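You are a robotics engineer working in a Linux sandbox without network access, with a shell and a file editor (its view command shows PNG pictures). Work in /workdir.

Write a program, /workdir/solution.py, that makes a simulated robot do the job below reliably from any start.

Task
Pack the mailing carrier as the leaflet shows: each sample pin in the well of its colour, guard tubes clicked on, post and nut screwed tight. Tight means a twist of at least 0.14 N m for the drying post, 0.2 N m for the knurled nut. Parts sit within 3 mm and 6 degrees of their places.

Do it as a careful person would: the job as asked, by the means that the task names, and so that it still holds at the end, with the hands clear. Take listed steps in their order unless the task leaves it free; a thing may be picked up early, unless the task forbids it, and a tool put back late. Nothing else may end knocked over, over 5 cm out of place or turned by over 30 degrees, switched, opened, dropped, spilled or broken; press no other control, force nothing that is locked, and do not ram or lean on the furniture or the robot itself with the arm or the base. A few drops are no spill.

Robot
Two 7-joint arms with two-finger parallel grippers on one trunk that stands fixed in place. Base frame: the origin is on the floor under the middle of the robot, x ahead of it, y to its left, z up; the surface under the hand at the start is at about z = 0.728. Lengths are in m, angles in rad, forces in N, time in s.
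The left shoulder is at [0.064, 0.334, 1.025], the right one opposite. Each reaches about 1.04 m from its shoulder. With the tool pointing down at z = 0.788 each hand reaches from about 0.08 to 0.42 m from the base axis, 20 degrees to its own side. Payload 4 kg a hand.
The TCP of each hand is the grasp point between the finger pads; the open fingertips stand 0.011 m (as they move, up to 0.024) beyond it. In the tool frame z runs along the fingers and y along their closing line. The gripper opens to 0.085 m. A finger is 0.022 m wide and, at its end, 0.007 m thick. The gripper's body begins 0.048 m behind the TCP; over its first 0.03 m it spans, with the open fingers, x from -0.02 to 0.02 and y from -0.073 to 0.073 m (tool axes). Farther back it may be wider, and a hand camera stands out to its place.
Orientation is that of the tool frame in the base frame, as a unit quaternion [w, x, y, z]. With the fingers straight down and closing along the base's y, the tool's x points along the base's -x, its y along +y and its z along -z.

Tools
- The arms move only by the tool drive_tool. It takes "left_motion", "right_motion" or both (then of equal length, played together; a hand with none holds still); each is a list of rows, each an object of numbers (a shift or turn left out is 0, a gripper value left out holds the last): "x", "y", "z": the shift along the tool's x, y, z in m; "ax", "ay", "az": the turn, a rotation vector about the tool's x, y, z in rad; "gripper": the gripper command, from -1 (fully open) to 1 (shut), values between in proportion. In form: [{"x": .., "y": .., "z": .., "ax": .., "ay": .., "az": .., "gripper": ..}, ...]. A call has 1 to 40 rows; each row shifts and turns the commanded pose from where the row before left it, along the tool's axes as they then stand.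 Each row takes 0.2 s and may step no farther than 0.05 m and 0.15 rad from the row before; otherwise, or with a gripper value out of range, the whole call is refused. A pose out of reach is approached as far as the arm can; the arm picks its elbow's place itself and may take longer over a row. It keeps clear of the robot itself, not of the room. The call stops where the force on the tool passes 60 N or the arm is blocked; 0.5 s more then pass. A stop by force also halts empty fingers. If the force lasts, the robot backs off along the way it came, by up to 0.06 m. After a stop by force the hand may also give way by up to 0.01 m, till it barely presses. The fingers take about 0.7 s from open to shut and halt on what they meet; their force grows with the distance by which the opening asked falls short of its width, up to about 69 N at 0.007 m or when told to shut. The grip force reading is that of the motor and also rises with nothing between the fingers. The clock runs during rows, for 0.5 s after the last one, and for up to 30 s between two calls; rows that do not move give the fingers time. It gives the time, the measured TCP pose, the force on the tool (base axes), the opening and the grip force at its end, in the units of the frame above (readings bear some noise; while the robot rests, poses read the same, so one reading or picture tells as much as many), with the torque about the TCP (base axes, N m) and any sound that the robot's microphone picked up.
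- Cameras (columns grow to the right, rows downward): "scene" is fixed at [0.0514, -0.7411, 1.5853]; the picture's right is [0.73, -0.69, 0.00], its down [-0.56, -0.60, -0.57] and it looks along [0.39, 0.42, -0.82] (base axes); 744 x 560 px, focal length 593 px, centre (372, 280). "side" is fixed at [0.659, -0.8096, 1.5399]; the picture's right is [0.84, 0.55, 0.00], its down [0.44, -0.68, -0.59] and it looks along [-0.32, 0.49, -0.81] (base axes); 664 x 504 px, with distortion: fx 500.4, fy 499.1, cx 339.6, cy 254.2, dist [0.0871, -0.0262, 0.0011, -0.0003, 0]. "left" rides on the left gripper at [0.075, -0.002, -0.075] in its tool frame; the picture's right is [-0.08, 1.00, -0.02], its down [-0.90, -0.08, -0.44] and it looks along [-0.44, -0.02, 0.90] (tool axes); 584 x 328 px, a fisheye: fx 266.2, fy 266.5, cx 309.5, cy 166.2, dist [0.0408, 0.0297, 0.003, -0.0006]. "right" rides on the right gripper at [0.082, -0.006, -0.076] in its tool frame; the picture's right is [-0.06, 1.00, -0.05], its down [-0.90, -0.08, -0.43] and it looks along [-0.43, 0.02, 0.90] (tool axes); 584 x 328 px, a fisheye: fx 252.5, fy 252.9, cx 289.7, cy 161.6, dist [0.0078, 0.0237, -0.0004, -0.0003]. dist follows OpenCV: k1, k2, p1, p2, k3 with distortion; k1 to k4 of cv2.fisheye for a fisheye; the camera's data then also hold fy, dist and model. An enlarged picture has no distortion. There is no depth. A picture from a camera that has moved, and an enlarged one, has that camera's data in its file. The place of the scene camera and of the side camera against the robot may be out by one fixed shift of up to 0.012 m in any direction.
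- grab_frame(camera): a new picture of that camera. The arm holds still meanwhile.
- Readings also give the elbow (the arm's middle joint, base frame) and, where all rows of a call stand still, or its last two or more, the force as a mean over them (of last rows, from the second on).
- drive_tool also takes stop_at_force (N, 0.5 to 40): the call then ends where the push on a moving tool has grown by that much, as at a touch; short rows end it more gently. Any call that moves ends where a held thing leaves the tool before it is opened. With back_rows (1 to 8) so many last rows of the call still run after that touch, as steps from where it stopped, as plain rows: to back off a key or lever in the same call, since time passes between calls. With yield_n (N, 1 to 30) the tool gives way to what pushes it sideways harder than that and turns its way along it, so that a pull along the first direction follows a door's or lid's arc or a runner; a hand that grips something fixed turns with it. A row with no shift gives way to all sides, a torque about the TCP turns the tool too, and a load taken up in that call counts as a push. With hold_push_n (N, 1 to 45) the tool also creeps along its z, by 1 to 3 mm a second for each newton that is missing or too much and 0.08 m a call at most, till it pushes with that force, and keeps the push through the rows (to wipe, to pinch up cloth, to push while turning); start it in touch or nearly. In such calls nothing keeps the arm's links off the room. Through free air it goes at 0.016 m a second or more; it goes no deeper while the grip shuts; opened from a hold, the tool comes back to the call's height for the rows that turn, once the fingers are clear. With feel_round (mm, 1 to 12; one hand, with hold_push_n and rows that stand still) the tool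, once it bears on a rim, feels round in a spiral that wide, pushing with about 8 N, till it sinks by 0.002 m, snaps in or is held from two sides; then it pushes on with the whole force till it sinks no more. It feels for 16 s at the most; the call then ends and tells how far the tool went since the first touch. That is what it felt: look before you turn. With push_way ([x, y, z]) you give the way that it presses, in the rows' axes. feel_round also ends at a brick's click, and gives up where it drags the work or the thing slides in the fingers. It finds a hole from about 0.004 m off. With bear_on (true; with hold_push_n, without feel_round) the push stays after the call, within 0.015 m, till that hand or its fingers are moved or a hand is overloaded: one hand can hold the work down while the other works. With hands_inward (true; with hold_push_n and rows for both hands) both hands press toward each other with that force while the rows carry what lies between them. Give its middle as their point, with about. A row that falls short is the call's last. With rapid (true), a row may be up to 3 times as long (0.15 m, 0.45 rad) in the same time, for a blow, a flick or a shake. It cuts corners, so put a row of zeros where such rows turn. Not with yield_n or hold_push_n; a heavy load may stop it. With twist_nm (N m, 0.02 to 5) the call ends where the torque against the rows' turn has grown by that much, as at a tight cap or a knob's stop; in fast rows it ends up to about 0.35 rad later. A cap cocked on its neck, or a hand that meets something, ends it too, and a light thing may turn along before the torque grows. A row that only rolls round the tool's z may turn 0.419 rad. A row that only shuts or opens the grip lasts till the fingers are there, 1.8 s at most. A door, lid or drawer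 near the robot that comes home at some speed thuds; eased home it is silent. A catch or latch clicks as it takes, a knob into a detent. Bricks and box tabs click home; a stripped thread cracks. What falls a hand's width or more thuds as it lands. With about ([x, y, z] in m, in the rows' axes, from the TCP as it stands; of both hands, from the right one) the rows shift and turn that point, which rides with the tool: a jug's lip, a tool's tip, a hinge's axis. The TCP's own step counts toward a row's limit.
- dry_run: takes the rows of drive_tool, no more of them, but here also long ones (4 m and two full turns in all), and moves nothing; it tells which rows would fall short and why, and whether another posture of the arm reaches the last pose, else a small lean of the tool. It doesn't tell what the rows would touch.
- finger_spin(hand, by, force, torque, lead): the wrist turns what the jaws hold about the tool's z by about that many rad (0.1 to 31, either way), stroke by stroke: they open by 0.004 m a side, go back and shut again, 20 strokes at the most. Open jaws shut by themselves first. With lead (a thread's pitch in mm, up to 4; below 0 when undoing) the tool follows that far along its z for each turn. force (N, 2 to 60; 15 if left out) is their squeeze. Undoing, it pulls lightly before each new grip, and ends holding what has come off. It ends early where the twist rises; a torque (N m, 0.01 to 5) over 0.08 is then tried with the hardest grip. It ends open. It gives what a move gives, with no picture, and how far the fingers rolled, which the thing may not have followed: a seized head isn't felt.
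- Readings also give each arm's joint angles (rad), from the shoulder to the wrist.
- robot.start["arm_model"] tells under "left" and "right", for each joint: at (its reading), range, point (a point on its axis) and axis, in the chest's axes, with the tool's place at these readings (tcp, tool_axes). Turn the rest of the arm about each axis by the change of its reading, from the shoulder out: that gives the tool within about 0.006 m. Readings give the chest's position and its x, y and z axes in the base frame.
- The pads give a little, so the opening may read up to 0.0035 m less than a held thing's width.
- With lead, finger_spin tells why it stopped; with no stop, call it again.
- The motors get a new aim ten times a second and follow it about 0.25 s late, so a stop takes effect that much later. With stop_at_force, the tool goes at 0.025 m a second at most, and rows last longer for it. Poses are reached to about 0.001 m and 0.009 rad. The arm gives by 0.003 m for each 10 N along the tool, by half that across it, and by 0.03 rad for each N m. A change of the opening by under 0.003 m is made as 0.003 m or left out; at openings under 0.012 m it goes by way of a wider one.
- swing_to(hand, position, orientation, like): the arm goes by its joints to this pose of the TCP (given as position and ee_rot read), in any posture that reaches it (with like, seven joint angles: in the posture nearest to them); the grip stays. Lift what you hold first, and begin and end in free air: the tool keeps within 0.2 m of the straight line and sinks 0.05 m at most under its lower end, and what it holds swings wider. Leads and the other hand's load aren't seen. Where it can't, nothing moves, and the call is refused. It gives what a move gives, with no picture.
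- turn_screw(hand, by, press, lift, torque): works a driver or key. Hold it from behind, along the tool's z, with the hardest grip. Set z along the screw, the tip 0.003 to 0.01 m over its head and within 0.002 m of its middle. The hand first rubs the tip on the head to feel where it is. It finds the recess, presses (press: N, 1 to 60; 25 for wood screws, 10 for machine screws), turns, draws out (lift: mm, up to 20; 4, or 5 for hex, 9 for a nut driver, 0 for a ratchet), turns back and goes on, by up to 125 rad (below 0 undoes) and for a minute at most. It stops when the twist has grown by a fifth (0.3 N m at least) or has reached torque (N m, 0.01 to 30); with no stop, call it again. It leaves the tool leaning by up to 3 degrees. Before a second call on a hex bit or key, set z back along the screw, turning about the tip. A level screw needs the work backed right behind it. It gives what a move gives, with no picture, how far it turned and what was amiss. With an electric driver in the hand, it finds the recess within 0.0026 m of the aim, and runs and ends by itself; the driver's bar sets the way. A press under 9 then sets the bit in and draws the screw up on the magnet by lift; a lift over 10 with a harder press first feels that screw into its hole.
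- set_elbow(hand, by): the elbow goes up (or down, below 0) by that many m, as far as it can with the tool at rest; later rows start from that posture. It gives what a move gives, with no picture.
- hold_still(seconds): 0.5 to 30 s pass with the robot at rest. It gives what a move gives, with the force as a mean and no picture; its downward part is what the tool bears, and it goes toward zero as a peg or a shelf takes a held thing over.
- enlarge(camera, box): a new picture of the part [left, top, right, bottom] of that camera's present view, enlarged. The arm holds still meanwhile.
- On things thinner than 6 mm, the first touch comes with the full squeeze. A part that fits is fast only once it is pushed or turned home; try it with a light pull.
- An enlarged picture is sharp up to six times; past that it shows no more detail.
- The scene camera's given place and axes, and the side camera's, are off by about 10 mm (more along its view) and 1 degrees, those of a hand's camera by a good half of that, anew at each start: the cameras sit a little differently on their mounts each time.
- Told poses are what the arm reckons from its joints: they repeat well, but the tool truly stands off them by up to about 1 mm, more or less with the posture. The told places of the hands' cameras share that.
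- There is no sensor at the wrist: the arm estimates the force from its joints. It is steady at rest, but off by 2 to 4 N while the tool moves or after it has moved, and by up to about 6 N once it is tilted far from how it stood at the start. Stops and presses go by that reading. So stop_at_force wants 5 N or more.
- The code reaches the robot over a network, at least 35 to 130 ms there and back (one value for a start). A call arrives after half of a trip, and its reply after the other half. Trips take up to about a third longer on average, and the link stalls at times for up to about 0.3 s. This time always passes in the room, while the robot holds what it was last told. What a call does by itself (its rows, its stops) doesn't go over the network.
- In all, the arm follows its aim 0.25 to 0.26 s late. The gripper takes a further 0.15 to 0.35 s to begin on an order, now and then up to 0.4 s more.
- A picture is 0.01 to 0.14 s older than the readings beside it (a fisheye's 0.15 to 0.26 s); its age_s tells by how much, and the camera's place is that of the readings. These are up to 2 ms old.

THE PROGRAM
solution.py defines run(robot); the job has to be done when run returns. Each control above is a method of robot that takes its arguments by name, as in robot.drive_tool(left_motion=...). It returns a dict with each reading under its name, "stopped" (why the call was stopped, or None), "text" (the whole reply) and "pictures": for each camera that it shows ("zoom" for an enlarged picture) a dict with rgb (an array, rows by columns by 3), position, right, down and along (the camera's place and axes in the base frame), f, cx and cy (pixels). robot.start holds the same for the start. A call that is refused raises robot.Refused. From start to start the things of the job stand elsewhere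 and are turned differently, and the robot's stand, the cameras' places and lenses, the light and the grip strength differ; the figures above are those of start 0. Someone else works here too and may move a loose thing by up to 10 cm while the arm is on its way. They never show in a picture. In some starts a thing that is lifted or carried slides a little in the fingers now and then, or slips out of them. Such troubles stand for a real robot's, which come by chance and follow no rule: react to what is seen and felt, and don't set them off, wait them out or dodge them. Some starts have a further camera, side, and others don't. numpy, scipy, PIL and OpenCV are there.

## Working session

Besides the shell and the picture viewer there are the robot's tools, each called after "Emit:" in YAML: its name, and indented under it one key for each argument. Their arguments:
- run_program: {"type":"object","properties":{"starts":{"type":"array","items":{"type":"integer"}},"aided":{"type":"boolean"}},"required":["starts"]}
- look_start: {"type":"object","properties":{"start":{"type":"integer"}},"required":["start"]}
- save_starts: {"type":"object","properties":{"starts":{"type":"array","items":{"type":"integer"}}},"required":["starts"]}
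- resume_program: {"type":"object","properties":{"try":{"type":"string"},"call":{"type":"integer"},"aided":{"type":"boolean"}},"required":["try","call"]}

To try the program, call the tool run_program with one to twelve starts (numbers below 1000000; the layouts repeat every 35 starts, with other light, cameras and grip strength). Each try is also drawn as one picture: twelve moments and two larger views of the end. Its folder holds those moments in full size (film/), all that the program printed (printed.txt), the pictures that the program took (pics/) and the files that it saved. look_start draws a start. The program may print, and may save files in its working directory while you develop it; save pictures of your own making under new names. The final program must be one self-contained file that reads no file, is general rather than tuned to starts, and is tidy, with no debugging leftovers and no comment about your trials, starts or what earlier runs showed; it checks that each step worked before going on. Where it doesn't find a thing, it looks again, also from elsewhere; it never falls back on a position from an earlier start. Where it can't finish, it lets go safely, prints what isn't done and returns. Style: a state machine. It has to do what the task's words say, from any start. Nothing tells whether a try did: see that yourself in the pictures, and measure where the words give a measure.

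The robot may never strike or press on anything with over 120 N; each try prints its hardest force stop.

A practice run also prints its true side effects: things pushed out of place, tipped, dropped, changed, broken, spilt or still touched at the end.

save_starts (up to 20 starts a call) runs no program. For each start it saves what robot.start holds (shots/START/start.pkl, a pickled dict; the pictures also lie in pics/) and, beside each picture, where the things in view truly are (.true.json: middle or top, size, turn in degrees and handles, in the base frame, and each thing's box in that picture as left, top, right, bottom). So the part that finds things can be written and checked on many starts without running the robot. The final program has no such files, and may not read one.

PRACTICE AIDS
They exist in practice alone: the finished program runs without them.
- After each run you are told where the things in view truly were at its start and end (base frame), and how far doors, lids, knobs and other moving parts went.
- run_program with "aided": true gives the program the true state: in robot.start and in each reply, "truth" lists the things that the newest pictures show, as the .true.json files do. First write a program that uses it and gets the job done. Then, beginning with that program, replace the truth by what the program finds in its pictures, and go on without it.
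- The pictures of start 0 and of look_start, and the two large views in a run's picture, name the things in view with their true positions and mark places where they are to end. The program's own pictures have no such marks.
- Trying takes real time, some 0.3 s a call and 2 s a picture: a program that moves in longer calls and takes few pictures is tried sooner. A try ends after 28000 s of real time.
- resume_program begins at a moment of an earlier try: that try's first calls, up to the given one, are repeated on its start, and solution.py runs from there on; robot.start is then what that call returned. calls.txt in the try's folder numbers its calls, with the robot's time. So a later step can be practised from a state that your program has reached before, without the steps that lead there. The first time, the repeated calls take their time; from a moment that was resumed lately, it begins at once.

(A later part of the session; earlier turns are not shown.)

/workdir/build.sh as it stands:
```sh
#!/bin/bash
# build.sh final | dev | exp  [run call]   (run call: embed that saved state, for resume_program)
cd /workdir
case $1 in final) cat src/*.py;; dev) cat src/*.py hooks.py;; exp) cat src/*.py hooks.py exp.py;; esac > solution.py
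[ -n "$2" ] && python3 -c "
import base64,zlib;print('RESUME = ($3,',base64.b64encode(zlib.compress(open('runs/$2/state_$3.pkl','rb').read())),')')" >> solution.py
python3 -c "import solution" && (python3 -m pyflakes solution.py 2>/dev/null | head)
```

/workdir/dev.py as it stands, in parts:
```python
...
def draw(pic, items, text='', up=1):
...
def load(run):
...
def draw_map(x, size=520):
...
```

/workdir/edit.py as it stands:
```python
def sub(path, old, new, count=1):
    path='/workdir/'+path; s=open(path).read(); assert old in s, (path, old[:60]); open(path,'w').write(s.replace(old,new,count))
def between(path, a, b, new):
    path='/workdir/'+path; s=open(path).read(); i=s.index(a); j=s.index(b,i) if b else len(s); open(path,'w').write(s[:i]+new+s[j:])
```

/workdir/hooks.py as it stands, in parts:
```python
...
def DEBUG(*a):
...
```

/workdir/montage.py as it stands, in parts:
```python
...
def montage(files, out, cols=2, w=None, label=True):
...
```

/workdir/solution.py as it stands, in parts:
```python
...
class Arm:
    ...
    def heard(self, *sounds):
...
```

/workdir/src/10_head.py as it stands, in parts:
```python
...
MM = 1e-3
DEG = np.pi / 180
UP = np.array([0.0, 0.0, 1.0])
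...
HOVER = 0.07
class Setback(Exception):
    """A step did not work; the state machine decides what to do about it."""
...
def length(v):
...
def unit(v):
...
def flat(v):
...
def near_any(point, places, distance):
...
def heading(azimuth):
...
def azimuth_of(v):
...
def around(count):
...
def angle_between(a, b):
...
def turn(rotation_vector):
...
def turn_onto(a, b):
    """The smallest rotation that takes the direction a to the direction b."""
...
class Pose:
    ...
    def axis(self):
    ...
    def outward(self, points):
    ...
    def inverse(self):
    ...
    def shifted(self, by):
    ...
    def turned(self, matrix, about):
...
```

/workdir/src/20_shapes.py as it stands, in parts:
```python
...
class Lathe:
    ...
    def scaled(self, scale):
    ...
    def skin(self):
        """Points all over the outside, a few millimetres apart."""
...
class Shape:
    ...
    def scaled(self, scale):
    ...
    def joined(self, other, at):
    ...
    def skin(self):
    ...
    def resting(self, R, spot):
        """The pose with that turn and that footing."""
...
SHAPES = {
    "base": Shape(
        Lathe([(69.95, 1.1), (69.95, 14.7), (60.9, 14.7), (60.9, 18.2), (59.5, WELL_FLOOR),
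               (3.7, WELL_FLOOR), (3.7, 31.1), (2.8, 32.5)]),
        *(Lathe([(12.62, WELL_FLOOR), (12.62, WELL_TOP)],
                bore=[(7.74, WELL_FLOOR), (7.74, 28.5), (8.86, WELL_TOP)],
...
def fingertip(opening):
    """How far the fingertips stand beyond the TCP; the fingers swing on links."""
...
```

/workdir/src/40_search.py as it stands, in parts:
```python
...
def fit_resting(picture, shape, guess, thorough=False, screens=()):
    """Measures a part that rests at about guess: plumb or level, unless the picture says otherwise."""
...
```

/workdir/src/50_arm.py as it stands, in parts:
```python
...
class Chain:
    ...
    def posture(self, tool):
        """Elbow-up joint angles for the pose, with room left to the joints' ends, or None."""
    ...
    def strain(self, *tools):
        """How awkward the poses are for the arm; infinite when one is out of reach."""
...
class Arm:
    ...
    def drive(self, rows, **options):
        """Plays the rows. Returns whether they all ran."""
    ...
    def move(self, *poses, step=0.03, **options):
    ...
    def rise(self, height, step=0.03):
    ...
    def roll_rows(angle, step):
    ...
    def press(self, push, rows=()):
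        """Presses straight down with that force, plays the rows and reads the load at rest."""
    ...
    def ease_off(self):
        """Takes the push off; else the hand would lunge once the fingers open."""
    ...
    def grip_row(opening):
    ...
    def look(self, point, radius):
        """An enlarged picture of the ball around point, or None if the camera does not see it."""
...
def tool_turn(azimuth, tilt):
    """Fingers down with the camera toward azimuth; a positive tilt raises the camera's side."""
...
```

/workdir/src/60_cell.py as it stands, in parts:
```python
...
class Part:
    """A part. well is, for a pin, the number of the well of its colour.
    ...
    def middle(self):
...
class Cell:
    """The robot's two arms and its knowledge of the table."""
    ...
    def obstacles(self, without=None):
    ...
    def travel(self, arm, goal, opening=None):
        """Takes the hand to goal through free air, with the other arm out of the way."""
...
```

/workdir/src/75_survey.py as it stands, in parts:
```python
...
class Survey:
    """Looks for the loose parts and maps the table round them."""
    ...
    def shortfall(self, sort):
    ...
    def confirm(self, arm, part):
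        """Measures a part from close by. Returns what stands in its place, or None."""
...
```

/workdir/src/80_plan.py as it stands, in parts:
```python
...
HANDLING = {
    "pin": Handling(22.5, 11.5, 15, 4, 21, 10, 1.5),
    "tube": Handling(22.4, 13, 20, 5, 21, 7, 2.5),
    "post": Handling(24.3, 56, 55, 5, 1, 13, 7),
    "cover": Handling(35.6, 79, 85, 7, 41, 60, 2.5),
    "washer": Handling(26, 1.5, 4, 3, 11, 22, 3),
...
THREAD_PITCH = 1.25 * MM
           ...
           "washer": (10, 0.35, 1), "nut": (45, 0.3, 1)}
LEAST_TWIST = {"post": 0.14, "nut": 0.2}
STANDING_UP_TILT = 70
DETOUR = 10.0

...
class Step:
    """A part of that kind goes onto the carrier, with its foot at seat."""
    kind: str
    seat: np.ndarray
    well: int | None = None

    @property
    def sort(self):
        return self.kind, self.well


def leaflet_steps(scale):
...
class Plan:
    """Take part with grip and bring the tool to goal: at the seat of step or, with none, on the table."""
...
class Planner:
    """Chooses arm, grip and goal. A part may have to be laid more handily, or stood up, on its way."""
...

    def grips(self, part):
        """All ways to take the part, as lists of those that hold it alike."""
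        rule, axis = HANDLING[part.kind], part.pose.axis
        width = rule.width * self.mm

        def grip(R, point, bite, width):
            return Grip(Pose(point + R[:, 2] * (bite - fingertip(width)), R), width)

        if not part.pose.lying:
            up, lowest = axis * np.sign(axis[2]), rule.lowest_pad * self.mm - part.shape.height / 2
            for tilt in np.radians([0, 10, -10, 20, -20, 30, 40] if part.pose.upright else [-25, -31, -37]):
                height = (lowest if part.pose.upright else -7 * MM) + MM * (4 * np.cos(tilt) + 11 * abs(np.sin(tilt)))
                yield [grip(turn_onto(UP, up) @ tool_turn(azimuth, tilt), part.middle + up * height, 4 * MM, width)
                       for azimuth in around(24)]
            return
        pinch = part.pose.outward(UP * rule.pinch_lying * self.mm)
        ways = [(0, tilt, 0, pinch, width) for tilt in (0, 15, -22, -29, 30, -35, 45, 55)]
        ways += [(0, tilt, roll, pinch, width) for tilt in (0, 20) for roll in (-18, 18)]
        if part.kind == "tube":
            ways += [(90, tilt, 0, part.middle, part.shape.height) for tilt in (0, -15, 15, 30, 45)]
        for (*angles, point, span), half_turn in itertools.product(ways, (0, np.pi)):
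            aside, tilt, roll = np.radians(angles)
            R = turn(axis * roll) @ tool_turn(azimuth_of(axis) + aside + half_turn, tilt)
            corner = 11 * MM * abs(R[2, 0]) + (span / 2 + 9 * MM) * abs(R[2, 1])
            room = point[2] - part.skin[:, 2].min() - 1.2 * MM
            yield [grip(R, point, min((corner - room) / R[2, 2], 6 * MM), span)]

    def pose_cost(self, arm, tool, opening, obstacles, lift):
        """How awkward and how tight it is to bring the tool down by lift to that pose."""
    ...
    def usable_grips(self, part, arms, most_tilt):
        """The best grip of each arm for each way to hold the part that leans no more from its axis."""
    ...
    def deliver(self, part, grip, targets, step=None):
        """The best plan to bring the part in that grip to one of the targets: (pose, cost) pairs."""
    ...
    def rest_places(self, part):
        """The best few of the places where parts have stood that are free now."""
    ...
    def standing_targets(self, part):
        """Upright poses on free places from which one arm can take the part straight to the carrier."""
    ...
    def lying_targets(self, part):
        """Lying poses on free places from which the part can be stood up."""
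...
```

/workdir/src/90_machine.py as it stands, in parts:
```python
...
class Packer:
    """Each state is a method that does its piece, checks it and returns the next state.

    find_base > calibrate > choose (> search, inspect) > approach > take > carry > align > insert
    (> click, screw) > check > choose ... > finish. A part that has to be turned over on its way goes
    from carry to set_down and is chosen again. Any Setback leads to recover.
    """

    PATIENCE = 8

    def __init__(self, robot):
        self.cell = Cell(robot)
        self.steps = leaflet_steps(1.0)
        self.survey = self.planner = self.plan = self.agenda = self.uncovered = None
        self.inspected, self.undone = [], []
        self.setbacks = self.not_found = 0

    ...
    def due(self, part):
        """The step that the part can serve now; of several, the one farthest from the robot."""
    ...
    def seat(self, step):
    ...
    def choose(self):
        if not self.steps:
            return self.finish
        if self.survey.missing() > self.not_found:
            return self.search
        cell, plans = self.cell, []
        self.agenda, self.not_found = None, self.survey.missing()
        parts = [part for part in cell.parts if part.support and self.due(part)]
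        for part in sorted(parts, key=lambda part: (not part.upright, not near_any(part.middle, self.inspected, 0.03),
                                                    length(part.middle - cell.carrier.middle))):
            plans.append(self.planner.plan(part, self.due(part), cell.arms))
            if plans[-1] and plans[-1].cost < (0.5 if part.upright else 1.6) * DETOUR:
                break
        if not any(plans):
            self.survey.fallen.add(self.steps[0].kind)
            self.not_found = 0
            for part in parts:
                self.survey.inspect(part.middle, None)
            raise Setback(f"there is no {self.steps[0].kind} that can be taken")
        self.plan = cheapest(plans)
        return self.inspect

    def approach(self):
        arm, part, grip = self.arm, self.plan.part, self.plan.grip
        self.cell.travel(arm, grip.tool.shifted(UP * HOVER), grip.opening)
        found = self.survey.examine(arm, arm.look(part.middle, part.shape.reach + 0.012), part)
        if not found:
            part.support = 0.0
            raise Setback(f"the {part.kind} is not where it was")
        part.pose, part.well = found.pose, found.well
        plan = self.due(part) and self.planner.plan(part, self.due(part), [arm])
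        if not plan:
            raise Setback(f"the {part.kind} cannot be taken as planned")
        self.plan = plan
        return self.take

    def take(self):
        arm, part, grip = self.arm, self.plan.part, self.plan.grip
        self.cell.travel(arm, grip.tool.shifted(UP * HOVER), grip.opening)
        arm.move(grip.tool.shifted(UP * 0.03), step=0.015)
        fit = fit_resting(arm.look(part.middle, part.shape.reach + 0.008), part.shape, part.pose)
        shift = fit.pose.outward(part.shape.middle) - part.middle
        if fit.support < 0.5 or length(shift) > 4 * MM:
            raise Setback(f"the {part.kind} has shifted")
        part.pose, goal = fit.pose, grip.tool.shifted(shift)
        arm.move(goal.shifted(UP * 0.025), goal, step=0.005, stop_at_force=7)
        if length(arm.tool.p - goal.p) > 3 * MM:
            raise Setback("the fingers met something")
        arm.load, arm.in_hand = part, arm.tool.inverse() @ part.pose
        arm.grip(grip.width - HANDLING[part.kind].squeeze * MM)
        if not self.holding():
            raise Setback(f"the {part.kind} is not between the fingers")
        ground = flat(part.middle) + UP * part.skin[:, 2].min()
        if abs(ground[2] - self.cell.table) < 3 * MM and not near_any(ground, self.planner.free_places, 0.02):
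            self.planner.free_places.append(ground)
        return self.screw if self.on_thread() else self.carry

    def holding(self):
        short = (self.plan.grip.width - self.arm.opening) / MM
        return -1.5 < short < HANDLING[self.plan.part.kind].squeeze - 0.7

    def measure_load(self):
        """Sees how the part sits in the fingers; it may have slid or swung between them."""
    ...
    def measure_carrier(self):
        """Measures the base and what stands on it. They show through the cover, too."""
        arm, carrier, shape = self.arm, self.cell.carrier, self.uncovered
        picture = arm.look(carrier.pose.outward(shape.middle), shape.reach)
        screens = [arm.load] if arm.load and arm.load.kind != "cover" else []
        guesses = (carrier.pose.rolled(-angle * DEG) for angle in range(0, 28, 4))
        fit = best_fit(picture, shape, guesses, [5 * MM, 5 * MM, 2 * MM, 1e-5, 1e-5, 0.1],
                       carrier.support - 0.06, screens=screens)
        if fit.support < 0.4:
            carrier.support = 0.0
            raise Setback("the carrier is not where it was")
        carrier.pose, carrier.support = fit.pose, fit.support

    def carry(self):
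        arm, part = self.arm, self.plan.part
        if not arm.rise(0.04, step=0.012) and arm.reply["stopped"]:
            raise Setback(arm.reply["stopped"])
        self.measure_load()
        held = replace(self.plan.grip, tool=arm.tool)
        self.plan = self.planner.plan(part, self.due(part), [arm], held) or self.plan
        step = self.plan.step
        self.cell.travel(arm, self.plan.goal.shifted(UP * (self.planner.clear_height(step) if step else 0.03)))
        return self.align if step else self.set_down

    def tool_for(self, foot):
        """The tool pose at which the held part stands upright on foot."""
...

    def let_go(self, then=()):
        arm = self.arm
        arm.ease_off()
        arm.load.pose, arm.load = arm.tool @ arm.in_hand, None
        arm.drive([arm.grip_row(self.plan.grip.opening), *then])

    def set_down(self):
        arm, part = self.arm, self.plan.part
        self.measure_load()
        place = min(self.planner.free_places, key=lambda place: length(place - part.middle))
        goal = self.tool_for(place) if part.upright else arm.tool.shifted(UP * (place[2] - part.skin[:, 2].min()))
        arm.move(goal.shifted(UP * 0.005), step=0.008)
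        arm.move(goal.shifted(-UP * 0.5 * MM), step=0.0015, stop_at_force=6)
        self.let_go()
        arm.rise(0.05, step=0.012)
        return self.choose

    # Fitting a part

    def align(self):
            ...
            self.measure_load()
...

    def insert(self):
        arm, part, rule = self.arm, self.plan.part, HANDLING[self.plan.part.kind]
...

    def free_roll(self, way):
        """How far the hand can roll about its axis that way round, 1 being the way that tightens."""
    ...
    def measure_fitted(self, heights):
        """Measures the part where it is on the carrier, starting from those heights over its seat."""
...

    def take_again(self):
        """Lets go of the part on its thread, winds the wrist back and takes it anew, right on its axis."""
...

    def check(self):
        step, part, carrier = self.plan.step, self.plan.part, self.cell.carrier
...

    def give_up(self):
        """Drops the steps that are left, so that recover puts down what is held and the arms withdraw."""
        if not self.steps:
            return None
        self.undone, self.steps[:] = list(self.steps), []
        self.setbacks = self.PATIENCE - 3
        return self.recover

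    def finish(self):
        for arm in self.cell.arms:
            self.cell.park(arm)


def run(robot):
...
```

```bash
cd /workdir && python3 - <<'E'
from edit import *
F='src/90_machine.py'
between(F,"    PATIENCE = 8","    @property\n    def arm",'''    PATIENCE = 14

    def __init__(self, robot):
        self.cell = Cell(robot)
        self.steps = leaflet_steps(1.0)
        self.survey = self.planner = self.plan = self.way_back = self.agenda = self.uncovered = None
        self.inspected, self.undone = [], []
        self.attempts = self.not_found = 0

    def run(self):
        state = self.find_base
        while state:
            try:
                state = state() if self.attempts < self.PATIENCE else self.give_up()
            except Setback as setback:
                print(f"{state.__name__}: {setback}")
                self.attempts += 1
                state = self.recover
        print("not done: " + ", ".join(step.kind for step in self.undone) if self.undone
              else "the carrier is packed")

''')
s=open('/workdir/'+F).read().replace('self.setbacks','self.attempts').replace('part.upright','part.pose.upright').replace('on_thread','on_seat'); open('/workdir/'+F,'w').write(s)
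between(F,"    def approach(self):","    def holding(self):",'''    def approach(self):
        arm, kind, grip = self.arm, self.plan.part.kind, self.plan.grip
        self.cell.travel(arm, grip.tool.shifted(UP * HOVER), grip.opening)
        part = self.survey.confirm(arm, self.plan.part)
        if not part or not self.due(part):
            raise Setback(f"the {kind} is not where it was")
        plan = self.planner.plan(part, self.due(part), [arm])
        if not plan:
            raise Setback(f"the {kind} cannot be taken as planned")
        self.plan = plan
        return self.take

    def take(self):
        arm, part, grip = self.arm, self.plan.part, self.plan.grip
        self.cell.travel(arm, grip.tool.shifted(UP * HOVER), grip.opening)
        arm.move(grip.tool.shifted(UP * 0.03), step=0.015)
        picture = arm.look(part.middle, part.shape.reach + 0.008)
        fit = fit_resting(picture, part.shape, part.pose, screens=[self.cell.carrier])
        shift = fit.pose.outward(part.shape.middle) - part.middle
        if fit.support < 0.5 or length(shift) > 4 * MM:
            raise Setback(f"the {part.kind} has shifted")
        part.pose, goal = fit.pose, grip.tool.shifted(shift)
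        arm.move(goal.shifted(UP * 0.025), goal, step=0.005, stop_at_force=7)
        if length(arm.tool.p - goal.p) > 3 * MM:
            raise Setback("the fingers met something")
        arm.sounds, self.way_back = "", Plan(part, grip, goal, part.footing)
        self.close_fingers()
        self.planner.note_place(part.footing)
        return self.fasten if self.on_seat() else self.carry

    def close_fingers(self):
        arm, part = self.arm, self.plan.part
        arm.load, arm.in_hand = part, arm.tool.inverse() @ part.pose
        arm.grip(self.plan.grip.width - HANDLING[part.kind].squeeze * MM)
        if not self.holding():
            raise Setback(f"the {part.kind} is not between the fingers")

''')
sub(F,"for angle in range(0, 28, 4))","for angle in sorted(range(-28, 29, 4), key=abs))")
sub(F,"[arm], held) or self.plan","[arm], held) or self.way_back")
between(F,"    def let_go(self","    # Fitting a part",'''    def let_go(self, then=()):
        arm = self.arm
        arm.ease_off()
        if arm.load:
            arm.load.pose, arm.load = arm.tool @ arm.in_hand, None
        arm.drive([arm.grip_row(self.plan.grip.opening), *then])

    def set_down(self):
        arm, part, footing = self.arm, self.plan.part, self.plan.footing
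        self.measure_load()
        goal = self.tool_for(footing) if part.pose.upright else arm.tool.shifted(UP * (footing - part.footing))
        arm.move(goal.shifted(UP * 0.012), step=0.008)
        arm.move(goal.shifted(-UP * 0.5 * MM), step=0.002, stop_at_force=6)
        self.let_go()
        arm.rise(0.05, step=0.012)
        self.attempts += 1
        return self.choose

''')
between(F,"    def insert(self):","    def free_roll(",'''    def on_seat(self):
        """Whether the part is as far onto its seat as it goes without being pressed or turned."""
        part, step = self.plan.part, self.plan.step
        return (step and near_any(part.pose.p, [self.seat(step)], 3 * MM)
                and self.height() < HANDLING[part.kind].entered * self.planner.mm)

    def insert(self):
        arm, part = self.arm, self.plan.part
        for force in (8, 11, 15):
            goal = self.tool_for(self.seat(self.plan.step))
            arm.move(goal.shifted(UP * self.height()), goal.shifted(-UP * 1.5 * MM),
                     step=0.004 if part.kind == "cover" else 0.002, stop_at_force=force)
            self.measure_load()
            self.measure_carrier()
            DEBUG('inserted', part.kind, (part.pose.p - self.seat(self.plan.step)) / MM)
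            if self.on_seat():
                return self.fasten
        raise Setback(f"the {part.kind} does not go onto its seat")

    def fasten(self):
        return {"tube": self.click, "post": self.screw, "nut": self.screw}.get(self.plan.part.kind, self.check)

    def press_home(self):
        """Presses harder and harder, until the snap is heard or the fingers slide. Tells if it was heard."""
        arm, level = self.arm, self.arm.tool.p[2]
        for push in (14, 22, 30, 38, 45):
            if "snap" in arm.sounds or arm.tool.p[2] < level - 5 * MM:
                break
            if push == 22:
                arm.grip(0.0)
            arm.press(push)
        return "snap" in arm.sounds

    def click(self):
        return self.check if self.press_home() else self.press_cap

    def press_cap(self):
        """Presses on the tube's cap with the tips of the shut fingers."""
        arm = self.arm
        cap = self.seat(self.plan.step) + UP * self.plan.part.shape.height
        self.let_go()
        arm.rise(0.04, step=0.012)
        arm.grip(0.0)
        lowest = arm.tool.outward(np.array([-11 * MM * np.clip(6 * arm.tool.R[2, 0], -1, 1), 0, fingertip(0.0)]))
        goal = arm.tool.shifted(cap - lowest)
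        arm.move(goal.shifted(UP * 0.008), goal.shifted(-UP * 2 * MM), step=0.002, stop_at_force=7)
        self.press_home()
        arm.ease_off()
        arm.rise(0.01)
        return self.check

''')
between(F,"    def take_again(self):","    def check(self):",'''    def wind_back(self):
        self.let_go(then=self.arm.roll_rows(-self.free_roll(-1), 0.3))

    def take_again(self):
        """Lets go of the part on its thread, winds the wrist back and takes it anew, right on its axis."""
        arm, height, rule = self.arm, self.height(), HANDLING[self.plan.part.kind]
        self.wind_back()
        self.measure_fitted(height + np.array([0, -2, 2]) * MM)
        over = self.height() + rule.lowest_pad * self.planner.mm + fingertip(self.plan.grip.width)
        arm.move(Pose(self.seat(self.plan.step) + UP * over, tool_turn(azimuth_of(arm.tool.R[:, 0]), 0.0)), step=0.004)
        self.close_fingers()

    def screw(self):
        """Runs the part down its thread, stroke by stroke, until it is about to bear."""
        arm, carrier, in_vain, lowest = self.arm, self.cell.carrier, 0.0, self.height()
        while self.height() > 0.7 * MM:
            before = carrier.pose.R[:, 0]
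            angle = min(self.free_roll(1), (self.height() - 0.4 * MM) / THREAD_PITCH * 2 * np.pi)
            arm.drive([{"z": 1.2 * MM}, *arm.roll_rows(angle, 0.3)])
            self.take_again()
            if angle_between(before, carrier.pose.R[:, 0]) > 5 * DEG and self.height() < 2 * MM:
                break
            in_vain += max(angle, 0.5)
            if self.height() < lowest - 0.4 * MM:
                in_vain, lowest = 0.0, self.height()
            if in_vain > 4 * np.pi:
                raise Setback(f"the {self.plan.part.kind} does not run down its thread")
        return self.tighten

    def idle_twist(self):
        """What the twist reads, on average, while the open hand rolls the way that tightens."""
        arm, readings = self.arm, []
        self.wind_back()
        for angle in [self.free_roll(1) / 16] * 12:
            arm.drive(arm.roll_rows(angle, 0.06) + [{}] * 2)
            readings.append(arm.moment[2])
        DEBUG('idle', np.array(readings), np.mean(readings))
        self.take_again()
        return np.mean(readings)

    def tighten(self):
        """Twists on in small steps, with the carrier pressed to the table so that it does not turn along."""
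        arm, carrier, least = self.arm, self.cell.carrier, LEAST_TWIST[self.plan.part.kind]
        idle, push, twists = self.idle_twist(), 14, []
        for _ in range(45):
            slid = (self.seat(self.plan.step) - (arm.tool @ arm.in_hand).p)[2]
            if self.free_roll(1) < 0.25 or slid > 3.5 * MM:
                self.take_again()
            if not arm.pressing:
                arm.grip(0.0)
            before = carrier.pose.R[:, 0]
            arm.press(push, arm.roll_rows(0.25, 0.06))
            twists.insert(0, arm.moment[2] - idle)
            self.measure_carrier()
            DEBUG('twist', twists[0], 'dragged', angle_between(before, carrier.pose.R[:, 0]) / DEG, 'slid', slid / MM, 'push', push)
            counts = np.arange(len(twists)) + 1
            if (np.cumsum(twists) / counts - TWIST_DOUBT / np.sqrt(counts)).max() > 1.2 * least:
                return self.check
            if angle_between(before, carrier.pose.R[:, 0]) > 3 * DEG:
                push = min(push + 9, 41)
        if np.mean(twists[:20]) < least:
            raise Setback(f"the {self.plan.part.kind} does not get tight")
        return self.check

''')
sub(F,"""        self.let_go()
        self.arm.rise(0.05, step=0.012)
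        self.measure_fitted""","""        self.let_go()
        self.arm.rise(0.05, step=0.012)
        self.measure_fitted""")
between(F,"    def give_up(self):","    def finish(self):",'''    def give_up(self):
        """Drops the steps that are left, so that a held part is put away; failing that, lowers it where it is."""
        self.attempts = self.PATIENCE - 4
        if self.steps:
            self.undone, self.steps[:] = list(self.steps), []
            return self.recover
        if self.plan and self.arm.load:
            self.arm.move(self.arm.aim.shifted(-UP * 0.3), step=0.005, stop_at_force=7)
            self.let_go()
            self.arm.rise(0.1, step=0.012)
        return None

''')
sub('src/80_plan.py','''LEAST_TWIST = {"post": 0.14, "nut": 0.2}
''','''LEAST_TWIST = {"post": 0.14, "nut": 0.2}
TWIST_DOUBT = 0.22  # by how many N m a single reading of the twist may be off
''')
sub('src/80_plan.py','''    def grips(self, part):''','''    def note_place(self, footing):
        """Where a part stood on the bare table, another can be set down later."""
        if abs(footing[2] - self.cell.table) < 3 * MM and not near_any(footing, self.free_places, 0.02):
            self.free_places.append(footing)

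    def grips(self, part):''')
sub('src/80_plan.py',"point[2] - part.skin[:, 2].min() - 1.2","point[2] - part.footing[2] - 1.2")
E
cat > plantest.py <<'E'
exec(open('/workdir/dev.py').read())
class R: pass
for s in map(int,sys.argv[1:]):
    x=pickle.load(open(f'tmp/scene{s}.pkl','rb')); r=R(); r.start=pickle.load(open(f'shots/{s}/start.pkl','rb'))
    P=Packer(r); cell=P.cell; sc=x['scale']; shapes={k:v.scaled(sc) for k,v in SHAPES.items()}
    cell.carrier=Part('base',shapes['base'],Pose(*x['base'])); cell.table=x['base'][0][2]
    P.steps=leaflet_steps(sc); P.planner=Planner(cell,sc); P.survey=sv=Survey(cell,shapes,{},P.steps)
    cell.parts=[Part(k,shapes[k],Pose(p,R_),w) for k,w,p,R_ in x['parts']]
    cell.clutter=np.vstack([x['edges'][x['edges'][:,2]>cell.table+4*MM],x['sheet']])
    sv.inspect=lambda *a:None; out=[]; t0=time.time()
    while P.steps and len(out)<45:
        try: P.choose()
        except Setback as e: out.append(f'FAIL {e} {[np.round(p.middle*1e3) for p in cell.parts if p.kind==P.steps[0].kind]}'); break
        pl=P.plan; part=pl.part; a=pl.grip.arm; P.planner.note_place(part.footing); a.tool=pl.goal
        t=lambda T:round(np.arcsin(T.R[2,0])/DEG)
        out.append(f"{part.kind[0]}{a.side[0].upper()}{t(pl.grip.tool)}"+('e' if pl.grip.width>.03 and part.kind=='tube' else '')+('' if pl.step else f">{t(pl.goal)}")+f"({pl.cost%10:.1f})")
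        if pl.step:
            cell.carrier.shape=cell.carrier.shape.joined(part.shape,pl.step.seat); cell.parts.remove(part); P.steps.remove(pl.step)
        else: part.pose=pl.goal@pl.grip.tool.inverse()@part.pose
    print(s,round(time.time()-t0),'s',' '.join(out),flush=True)
E
./build.sh dev; (python3 scantest.py 0 1 2 3 4 5 > tmp/s1.txt 2>&1 &  python3 scantest.py 6 7 8 9 10 11 > tmp/s2.txt 2>&1; wait); cat tmp/s1.txt tmp/s2.txt
```

```text
0 16 missing 0 cpu/tile 1.39 [('nut', [408, -254, 730], 0.83)]
1 16 missing 0 cpu/tile 1.61 [('nut', [508, -196, 749], 0.81)]
2 16 missing 0 cpu/tile 1.75 [('tube', [468, -142, 754], 0.55), ('nut', [672, -335, 751], 0.82), ('tube', [666, -163, 746], 0.58)]
3 15 missing 1 cpu/tile 1.58 [('nut', [568, -124, 740], 0.88), ('tube', [704, 137, 734], 0.63)]
4 16 missing 0 cpu/tile 1.55 [('nut', [494, -217, 746], 0.91)]
5 15 missing 1 cpu/tile 1.58 [('nut', [420, -206, 727], 0.89)]
6 16 missing 0 cpu/tile 1.52 [('nut', [750, -39, 746], 0.85)]
7 14 missing 2 cpu/tile 1.5 [('nut', [739, -326, 740], 0.8)]
8 16 missing 0 cpu/tile 1.76 [('nut', [481, -265, 739], 0.97)]
9 15 missing 1 cpu/tile 1.68 [('nut', [578, 58, 737], 0.78)]
10 16 missing 0 cpu/tile 1.53 [('nut', [226, -213, 740], 0.73), ('tube', [398, -155, 748], 0.68), ('tube', [281, 68, 740], 0.58)]
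11 17 missing 0 cpu/tile 1.72 [('nut', [638, -181, 750], 0.86), ('post', [770, 109, 801], 0.67)]
```

```bash
cd /workdir && (python3 plantest.py 0 1 2 3 4 5 > tmp/s1.txt 2>&1 &  python3 plantest.py 6 7 8 9 10 11 > tmp/s2.txt 2>&1; wait); cat tmp/s1.txt tmp/s2.txt | cut -c1-700
```

```text
0 16 s pL0(2.3) pL10(2.0) pL10(2.0) pR0(1.9) pR0(1.8) pR0(1.7) tR45>-45(4.4) tR-10(1.8) tR-35>55(5.1) tR0(1.4) tR-35>55(5.5) tR0(1.3) tR-35>55(5.3) tR0(1.3) tR-35>55(1.7) tR0(1.4) tL0>0(2.7) tL-29>61(2.9) tR-10(1.5) pR0(1.1) cR0(1.1) wR-10(2.6) nR0(3.0)
1 44 s pR10(1.9) pR0(1.5) pR0(1.5) pR0(1.6) pR10(1.7) pR0(1.5) tL-35>55(5.6) tR0(1.2) tR55>-35(3.7) tR0(1.5) tR-35>55(4.3) tR10(1.4) tR-35>55(4.3) tR10(1.4) tR45>-45(4.8) tR0(1.2) tR0>0(2.8) tR0>0(2.5) tR0>0(2.5) tR0>0(2.5) tR0>0(2.5) tR0>0(2.5) tR0>0(2.5) tR0>0(2.5) tR0>0(2.5) tR0>0(2.5) tR0>0(2.5) tR0>0(2.5) tR0>0(2.5) tR0>0(2.5) tR0>0(2.5) tR0>0(2.5) tR0>0(2.5) tR0>0(2.5) tR0>0(2.5) tR0>0(2.5) tR0>0(2.5) tR0>0(2.5) tR0>0(2.5) tR0>0(2.5) tR0>0(2.5) tR0>0(2.5) tR0>0(2.5) tR0>0(2.5) tR0>0(2.5)
2 11 s pR10(1.9) pL20(2.6) pR0(1.4) pL10(1.7) pL0(1.5) pR0(1.7) tR-35>63(4.8) tL10(1.5) tL-35>55(3.3) tL10(1.6) tL-35>55(2.9) tR0(1.3) tL-29>61(2.5) tR0(1.4) tR-29>61(3.9) tL10(1.6) tR0e>0(2.7) tR-29>61(3.8) tL0(1.5) pL0(1.9) cR20(2.0) wL10(2.8) nR0(1.5)
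Traceback (most recent call last):
  File "/workdir/plantest.py", line 14, in <module>
    pl=P.plan; part=pl.part; a=pl.grip.arm; P.planner.note_place(part.footing); a.tool=pl.goal
                    ^^^^^^^
AttributeError: 'NoneType' object has no attribute 'part'
6 17 s pL10(1.9) pL10(1.7) pL0(1.4) pL0(1.5) pL0(1.8) pL0(1.5) tL-29>61(3.1) tL10(1.5) tR-29>61(2.7) tL10(1.4) tR-29>63(3.3) tL0(1.4) tR45>-45(3.2) tL0(1.1) tR0e>0(2.6) tR-29>61(2.6) tL0(1.1) tL30e>0(3.4) tR-29>61(2.7) tL0(1.3) pL0(1.4) cR40(2.6) wR10(2.0) nR30>30(2.3) nL0(1.6)
Traceback (most recent call last):
  File "/workdir/plantest.py", line 14, in <module>
    pl=P.plan; part=pl.part; a=pl.grip.arm; P.planner.note_place(part.footing); a.tool=pl.goal
                    ^^^^^^^
AttributeError: 'NoneType' object has no attribute 'part'
```

```bash
cd /workdir && python3 - <<'E'
from edit import *
sub('plantest.py',"    sv.inspect=lambda","    for st in list(P.steps):\n        if sv.shortfall(st.sort)>0: P.steps.remove(st)\n    sv.inspect=lambda")
sub('plantest.py',"        if pl.step:\n","        if os.environ.get('V'): print(out[-1],part.middle,part.pose.axis,'to',pl.footing,a.chain.posture(pl.grip.tool),a.chain.posture(pl.goal))\n        if pl.step:\n")
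sub('plantest.py',"len(out)<45","len(out)<36")
E
V=1 python3 plantest.py 1 | sed -n '7,21p' | cut -c1-220
```

```text
tL-35>55(5.6) [ 0.565 -0.22   0.748] [-0.997 -0.072 -0.   ] to [ 0.339 -0.096  0.737] [1.062 1.159 0.    1.011 0.766 0.847 1.521] [ 0.477  0.976  0.     2.177  1.189 -0.964  0.013]
tR0(1.2) [ 0.339 -0.096  0.755] [0. 0. 1.] to [ 0.651 -0.105  0.782] [ 0.699  0.601 -0.     2.127  0.     0.413  0.087] [ 0.364  0.973 -0.     1.034  0.     1.135  0.073]
tR55>-35(3.7) [ 0.765 -0.169  0.747] [-0.903 -0.429 -0.   ] to [ 0.339 -0.096  0.737] [ 0.094  1.046 -0.     1.788  0.465 -0.676 -0.167] [ 0.731  0.964 -0.     1.456  0.037  1.332  0.042]
tR0(1.5) [ 0.339 -0.096  0.755] [ 0. -0.  1.] to [ 0.631 -0.062  0.782] [ 0.699  0.601 -0.     2.127  0.     0.413  0.087] [ 0.439  0.968 -0.     1.045  0.     1.129 -1.399]
tR-35>55(4.3) [ 0.602 -0.302  0.76 ] [ 0.46  -0.888  0.   ] to [0.672 0.01  0.739] [-0.221  1.141 -0.     1.006 -0.459  1.434 -0.704] [ 0.9    1.324 -0.     0.855  1.018  1.288 -2.121]
tR10(1.4) [0.672 0.01  0.756] [-0. -0.  1.] to [ 0.624 -0.144  0.782] [ 0.505  1.056 -0.     1.01  -0.004  0.901  0.02 ] [ 0.297  0.777 -0.     1.479 -0.059  0.716  0.268]
tR-35>55(4.3) [ 0.494 -0.287  0.748] [-0.312 -0.95  -0.   ] to [0.672 0.01  0.739] [-0.357  0.805 -0.     2.027 -1.128  0.687 -0.501] [ 0.895  1.401 -0.     0.661  0.957  1.419 -2.065]
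tR10(1.4) [0.672 0.01  0.756] [-0. -0.  1.] to [ 0.584 -0.058  0.782] [ 0.505  1.056 -0.     1.01  -0.004  0.901  0.02 ] [ 0.474  0.767 -0.     1.501 -0.013  0.699  0.06 ]
tR45>-45(4.8) [ 0.616 -0.407  0.748] [ 0.336 -0.942 -0.   ] to [ 0.494 -0.287  0.736] [-0.44   1.38  -0.     0.597 -0.535  1.752  2.418] [-0.415  0.935 -0.     1.767 -0.863  1.024 -0.475]
tR0(1.2) [ 0.494 -0.287  0.754] [ 0. -0.  1.] to [ 0.577 -0.14   0.782] [ 0.098  0.69  -0.     1.888  0.     0.563 -0.098] [ 0.352  0.796 -0.     1.424  0.     0.921 -0.352]
tR0>0(2.8) [ 0.756 -0.36   0.76 ] [ 0.463  0.886 -0.   ] to [ 0.494 -0.287  0.736] [ 0.033  0.991 -0.     1.201  0.241  0.689  0.89 ] [ 0.093  0.707 -0.     1.882  0.     0.552 -0.721]
tR0>0(2.5) [ 0.494 -0.287  0.748] [ 0.809 -0.588  0.   ] to [ 0.494 -0.287  0.736] [ 0.093  0.711 -0.     1.883  0.     0.548 -0.721] [ 0.093  0.711 -0.     1.883  0.     0.548 -0.721]
tR0>0(2.5) [ 0.494 -0.287  0.748] [ 0.809 -0.588  0.   ] to [ 0.494 -0.287  0.736] [ 0.093  0.711 -0.     1.883  0.     0.548 -0.721] [ 0.093  0.711 -0.     1.883  0.     0.548 -0.721]
tR0>0(2.5) [ 0.494 -0.287  0.748] [ 0.809 -0.588  0.   ] to [ 0.494 -0.287  0.736] [ 0.093  0.711 -0.     1.883  0.     0.548 -0.721] [ 0.093  0.711 -0.     1.883  0.     0.548 -0.721]
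tR0>0(2.5) [ 0.494 -0.287  0.748] [ 0.809 -0.588  0.   ] to [ 0.494 -0.287  0.736] [ 0.093  0.711 -0.     1.883  0.     0.548 -0.721] [ 0.093  0.711 -0.     1.883  0.     0.548 -0.721]
```

```bash
cd /workdir && python3 - <<'E'
from edit import *
between('src/80_plan.py',"    def lying_targets(","    def plan(self",'''    def lying_targets(self, part):
        """Lying poses on free places from which the part can be stood up."""
        start, standing, targets, known = part.pose, self.standing_targets(part), [], {}

        def stand_up_cost(grip):
            hold = grip.arm, *np.round(part.pose.axis @ grip.tool.R, 2)
            if hold not in known:
                plan = self.deliver(part, grip, standing)
                known[hold] = plan.cost - grip.cost if plan else np.inf
            return grip.cost + known[hold]

        for place, axis in itertools.product(self.rest_places(part), heading(around(10))):
            part.pose = part.shape.resting(turn_onto(UP, axis), place)
            costs = map(stand_up_cost, self.usable_grips(part, self.cell.arms, STANDING_UP_TILT))
            targets.append((part.pose, DETOUR + min(costs, default=np.inf)))
        part.pose = start
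        return [target for target in targets if target[1] < np.inf]

''')
E
(python3 plantest.py 0 1 2 3 4 5 > tmp/s1.txt 2>&1 &  python3 plantest.py 6 7 8 9 10 11 > tmp/s2.txt 2>&1; wait); cat tmp/s1.txt tmp/s2.txt | sed 's/ p[LR]-*[0-9]*([0-9.]*)//;s/ p[LR]-*[0-9]*([0-9.]*)//;s/ p[LR]-*[0-9]*([0-9.]*)//;s/ p[LR]-*[0-9]*([0-9.]*)//;s/ p[LR]-*[0-9]*([0-9.]*)//' | cut -c1-700
```

```text
0 17 s pR0(1.7) tR45>-45(4.4) tR-10(1.8) tR-35>55(5.1) tR0(1.4) tR-35>55(5.5) tR0(1.3) tR-35>55(5.3) tR0(1.3) tR-35>55(1.7) tR0(1.4) tL0>0(3.9) tL-29>61(2.9) tR-10(1.5) pR0(1.1) cR0(1.1) wR-10(2.6) nR0(3.0)
1 10 s pR0(1.5) tL-35>55(5.6) tR0(1.2) tR55>-35(3.7) tR0(1.5) tR-35>55(4.3) tR10(1.4) tR-35>55(4.3) tR10(1.4) tR45>-45(4.8) tR0(1.2) tR0>0(4.7) tL-29>61(2.9) tR0(1.3) pR0(1.2) cR20(1.9) wR10(3.5) nR0(1.7)
2 11 s pR0(1.7) tR-35>63(4.8) tL10(1.5) tL-35>55(3.3) tL10(1.6) tL-35>55(2.9) tR0(1.3) tL-29>61(2.5) tR0(1.4) tR-29>61(3.9) tL10(1.6) tR0e>0(3.9) tL-29>61(2.4) tR0(1.3) pR0(1.8) cR20(1.7) wL10(3.1) nR0(1.5)
3 27 s pL0(1.8) tR-29>61(3.9) tL0(1.0) tR-22>68(5.1) tL0(1.2) tL0e>0(4.5) tR-35>55(3.1) tR0(1.2) tL15e>0(5.2) tR-35>55(3.0) tL0(1.1) FAIL there is no tube that can be taken [array([ 861., -108.,  731.])]
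4 12 s pL0(1.6) tR55>-35(3.0) tL0(1.1) tR-29>61(5.0) tR0(1.1) tL-35>55(3.2) tR0(1.1) tR55>-35(3.9) tR0(1.0) tR-29>61(4.9) tR0(1.1) tR-22>68(7.1) tR0(1.2) pL0(1.2) cR20(1.9) wR0(2.0) nR2(1.2)
5 8 s tR-29>61(3.4) tR0(1.4) tR-29>61(3.3) tR0(1.5) tR-29>61(3.6) tR0(1.3) tR-29>61(4.0) tL0(1.4) tL45>-45(3.5) tR0(1.4) tR-29>63(4.5) tR0(1.4) pR0(1.2) cR10(1.6) wR0(1.9) nR0(1.3)
6 19 s pL0(1.5) tL-29>61(3.1) tL10(1.5) tR-29>61(2.7) tL10(1.4) tR-29>63(3.3) tL0(1.4) tR45>-45(3.2) tL0(1.1) tR0e>0(3.7) tR-29>61(2.6) tL0(1.1) tL30e>0(4.7) tR-29>61(2.7) tL0(1.3) pL0(1.4) cR40(2.6) wR10(2.0) nR30>30(2.3) nL0(1.6)
7 14 s pL0(1.9) tR-29>61(3.7) tL0(1.3) tR-35>55(3.1) tL0(1.1) tR-29>61(3.2) tL0(1.0) tR0e>0(4.0) tL-29>61(3.0) tR0(1.2) pL0(1.3) cR20(1.7) wR10(2.0) nR0(1.4)
8 31 s pR0(1.5) tR55>-35(3.8) tR0(1.7) tL-29>61(4.0) tR0(1.3) tR-35>55(3.3) tR0(1.5) tR15e>0(4.2) tR-29>61(2.6) tR0(1.3) tR0e>0(3.8) tR-29>61(2.7) tR0(1.3) tR15>15(5.0) tR-29>61(2.7) tR0(1.4) pR0(1.3) cR20(1.7) wR10(2.0) nR-4(1.5)
9 28 s pL-10(2.3) tR45>-45(3.8) tL0(1.2) tL-29>61(3.5) tL0(1.2) tL-35>55(5.1) tL0(1.2) tL0e>0(4.2) tR-29>61(2.9) tL0(1.1) tL0>0(4.6) tR-29>61(2.8) tL0(1.2) pL0(1.1) cL30(2.0) wL0(1.8) nL0(1.1)
10 17 s pR0(1.7) tL-29>61(5.1) tL0(1.4) tR-35>55(4.7) tR0(1.6) tR-29>63(4.2) tL0(1.2) tR-35>55(4.3) tR0(1.5) tR-22>68(0.5) tL0(1.2) tL0e>0(5.2) tR-29>61(4.6) tR0(1.6) pL0(1.2) cR0(1.1) wR0(2.1) nL0(1.5)
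11 10 s pR0(1.7) tR-29>61(3.4) tR0(1.5) tR55>-35(5.1) tR0(1.2) tL-35>55(3.3) tR0(1.1) tR45>-45(2.9) tR0(1.1) tR-22>68(1.3) tL0(1.3) tR45>-45(3.7) tL0(1.2) pL0(1.2) cR30(2.1) wR10(1.9) nR0(1.2)
```

```bash
cd /workdir && cat > tmp/m.py <<'E'
exec(open('/workdir/dev.py').read())
x=pickle.load(open('tmp/scene3.pkl','rb'))
pics,_=load(3)
p=min([p for p in pics if p.meta['radius']==0.125],key=lambda p:length(flat(p.meta['point']-np.array([.86,-.11,0]))))
montage([draw_map(x,600),draw(p,[])],'/workdir/tmp/fits.png',2,600)
print([(k,np.round(q,3),np.round(R[:,2],2)) for k,w,q,R in x['parts'] if k in('cover',) or q[0]>.8],x['base'][0])
E
python3 tmp/m.py
```

```text
[('cover', array([ 0.766, -0.038,  0.722]), array([-0., -0.,  1.])), ('tube', array([ 0.86 , -0.125,  0.732]), array([ 0.06,  1.  , -0.03]))] [0.595 0.075 0.723]
```

View /workdir/tmp/fits.png

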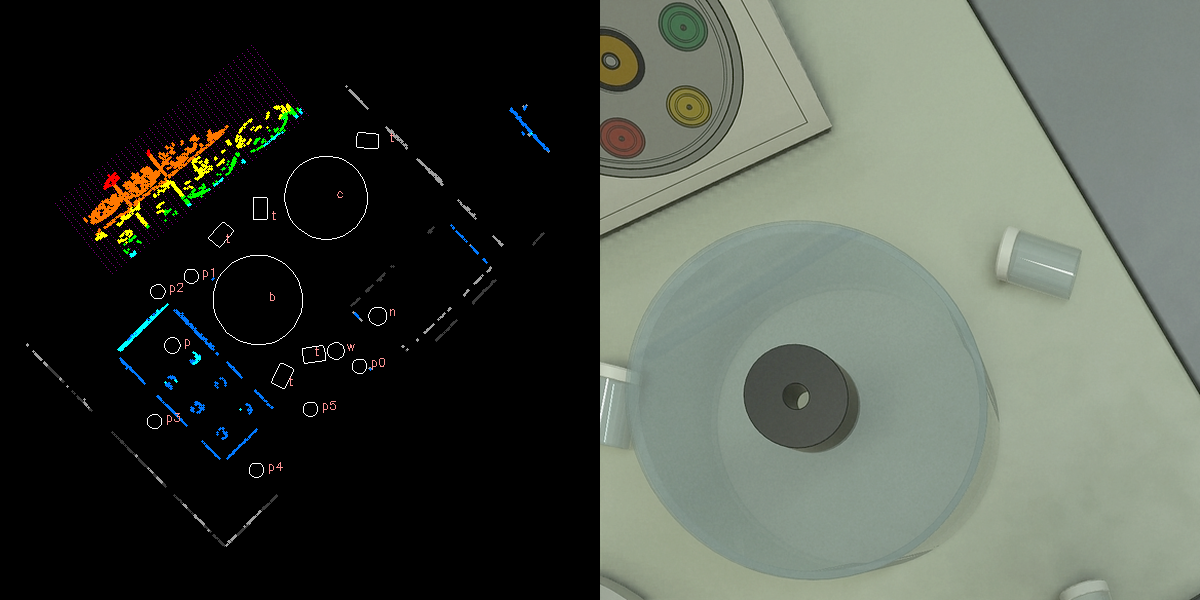

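```bash
cd /workdir && python3 - <<'E'
from edit import *
sub('src/80_plan.py',"for tilt in (0, 20) for roll in (-18, 18)]","for tilt in (0, 20) for roll in (-17, 17, -25, 25)]")
E
V=1 python3 plantest.py 3 | tail -9 | cut -c1-250
```

```text
tR-22>68(5.1) [0.469 0.034 0.735] [ 0.897 -0.442  0.   ] to [ 0.505 -0.018  0.724] [ 0.534  1.041 -0.     1.217 -0.355  1.127 -0.799] [ 0.057  1.192 -0.     2.047  1.196 -1.221  0.098]
tL0(1.2) [ 0.505 -0.018  0.742] [-0. -0.  1.] to [0.624 0.037 0.766] [ 0.664  0.911  0.     1.4   -0.     0.831  0.906] [ 0.478  0.999  0.     1.03  -0.     1.112  1.092]
tL0e>0(4.5) [0.704 0.137 0.734] [ 0.761 -0.649  0.   ] to [ 0.413 -0.012  0.721] [ 0.292  1.165  0.     0.834 -0.     1.143  1.986] [ 0.77   0.816  0.     1.695 -0.     0.631  1.429]
tR-35>55(3.1) [ 0.413 -0.012  0.733] [ 0.809 -0.588 -0.   ] to [0.469 0.034 0.723] [ 0.383  1.006 -0.     1.476 -0.58   1.092 -0.626] [ 0.4    1.024 -0.     2.257  0.662 -1.068  0.105]
tR0(1.2) [0.469 0.034 0.741] [ 0. -0.  1.] to [0.577 0.031 0.766] [ 0.728  0.882 -0.     1.473 -0.     0.786 -0.99 ] [ 0.61   0.987 -0.     1.059  0.     1.096 -0.522]
tL15e>0(5.2) [0.748 0.071 0.738] [ 1.     0.011 -0.   ] to [ 0.413 -0.012  0.721] [ 0.249  1.302  0.     0.538 -0.267  1.243  1.39 ] [ 0.77   0.816  0.     1.695 -0.     0.631  1.429]
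tR-35>55(3.0) [ 0.413 -0.012  0.733] [ 0.809 -0.588 -0.   ] to [0.469 0.034 0.723] [ 0.383  1.006 -0.     1.476 -0.58   1.092 -0.626] [ 0.4    1.024 -0.     2.257  0.662 -1.068  0.105]
tL0(1.1) [0.469 0.034 0.741] [-0. -0.  1.] to [0.566 0.113 0.766] [ 0.627  0.814  0.     1.644  0.     0.683 -0.103] [ 0.405  0.818  0.     1.438 -0.     0.885  0.119]
3 30 s pL0(1.7) pL0(1.6) pL0(1.4) pL0(1.5) pL0(1.7) pL0(1.8) tR-29>61(3.9) tL0(1.0) tR-22>68(5.1) tL0(1.2) tL0e>0(4.5) tR-35>55(3.1) tR0(1.2) tL15e>0(5.2) tR-35>55(3.0) tL0(1.1) FAIL there is no tube that can be taken [array([ 861., -108.,  731.])]
```

```bash
cd /workdir && cat > tmp/g.py <<'E'
import sys; sys.argv=['x','3']
exec(open('/workdir/plantest.py').read().replace('len(out)<36','len(out)<0'))
part=[p for p in cell.parts if p.middle[0]>.85][0]; part.pose=part.shape.resting(turn_onto(UP,unit(flat(part.pose.axis))),flat(part.middle)+UP*cell.table)
arm=cell.arms[0]; ob=cell.obstacles(part); axis=part.pose.axis
for aside in (0,90):
  for half in (0,180):
    for tilt in (-30,-15,0,10,20,30,45):
      row=[]
      for roll in (-35,-30,-25,-17,-10,0,10,17,25,30,35):
        R=tool_turn(azimuth_of(axis)+np.radians(aside+half),np.radians(tilt))
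        R=turn(heading(azimuth_of(axis)+np.radians(aside))*np.radians(roll))@R
        w=.0224 if aside==0 else .0335
        T=Pose(part.middle+R[:,2]*(.002-fingertip(w)),R)
        st=arm.chain.strain(T); st2=arm.chain.strain(T.shifted(UP*HOVER)); c=P.planner.pose_cost(arm,T,w+.012,ob,HOVER)
        span=length(T.p-.31*T.axis-arm.chain.shoulder)
        row.append('  far' if span>.723 else '  jnt' if st==np.inf else '  hov' if st2==np.inf else '  hit' if c==np.inf else f'{c:5.1f}')
      print(aside,half,f'{tilt:3d}',''.join(row))
E
python3 tmp/g.py
```

```text
3 0 s 
0 0 -30   far  far  far  far  far  far  far  far  far  far  far
0 0 -15   hit  hit  far  far  far  far  far  far  far  far  far
0 0   0   hit  hit  hit  far  far  far  far  far  far  far  far
0 0  10   hit  hit  hit  hov  far  far  far  far  far  far  far
0 0  20   hit  hit  hit  hit  far  far  far  far  far  far  far
0 0  30   jnt  1.9  1.5  1.5  far  far  far  far  far  far  far
0 0  45   jnt  jnt  2.6  2.0  far  far  far  far  far  far  far
0 180 -30   2.3  1.2  1.1  1.4  far  far  far  far  far  far  far
0 180 -15   hit  hit  hit  hit  far  far  far  far  far  far  far
0 180   0   hit  hit  hit  far  far  far  far  far  far  far  far
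0 180  10   jnt  hit  far  far  far  far  far  far  far  far  far
0 180  20   jnt  far  far  far  far  far  far  far  far  far  far
0 180  30   far  far  far  far  far  far  far  far  far  far  far
0 180  45   far  far  far  far  far  far  far  far  far  far  far
90 0 -30   jnt  jnt  jnt  jnt  jnt  jnt  hov  hov  far  far  far
90 0 -15   jnt  jnt  jnt  jnt  far  far  far  far  far  far  far
90 0   0   far  far  far  far  far  far  far  far  far  far  far
90 0  10   far  far  far  far  far  far  far  far  far  far  far
90 0  20   far  far  far  far  far  far  far  far  far  far  far
90 0  30   far  far  far  far  far  far  far  far  far  far  far
90 0  45   far  far  far  far  far  far  far  far  far  far  far
90 180 -30   far  far  far  far  far  far  far  far  far  far  far
90 180 -15   far  far  far  far  far  far  far  far  far  far  far
90 180   0   far  far  far  far  far  far  far  far  far  far  far
90 180  10   far  far  far  far  far  far  far  far  far  far  far
90 180  20   1.5  hit  hit  hit  hit  far  far  far  far  far  far
90 180  30   hit  hit  hit  hit  hit  hit  hit  hit  far  far  far
90 180  45   hit  hit  hit  hov  jnt  jnt  hit  hit  hit  hit  hit
```

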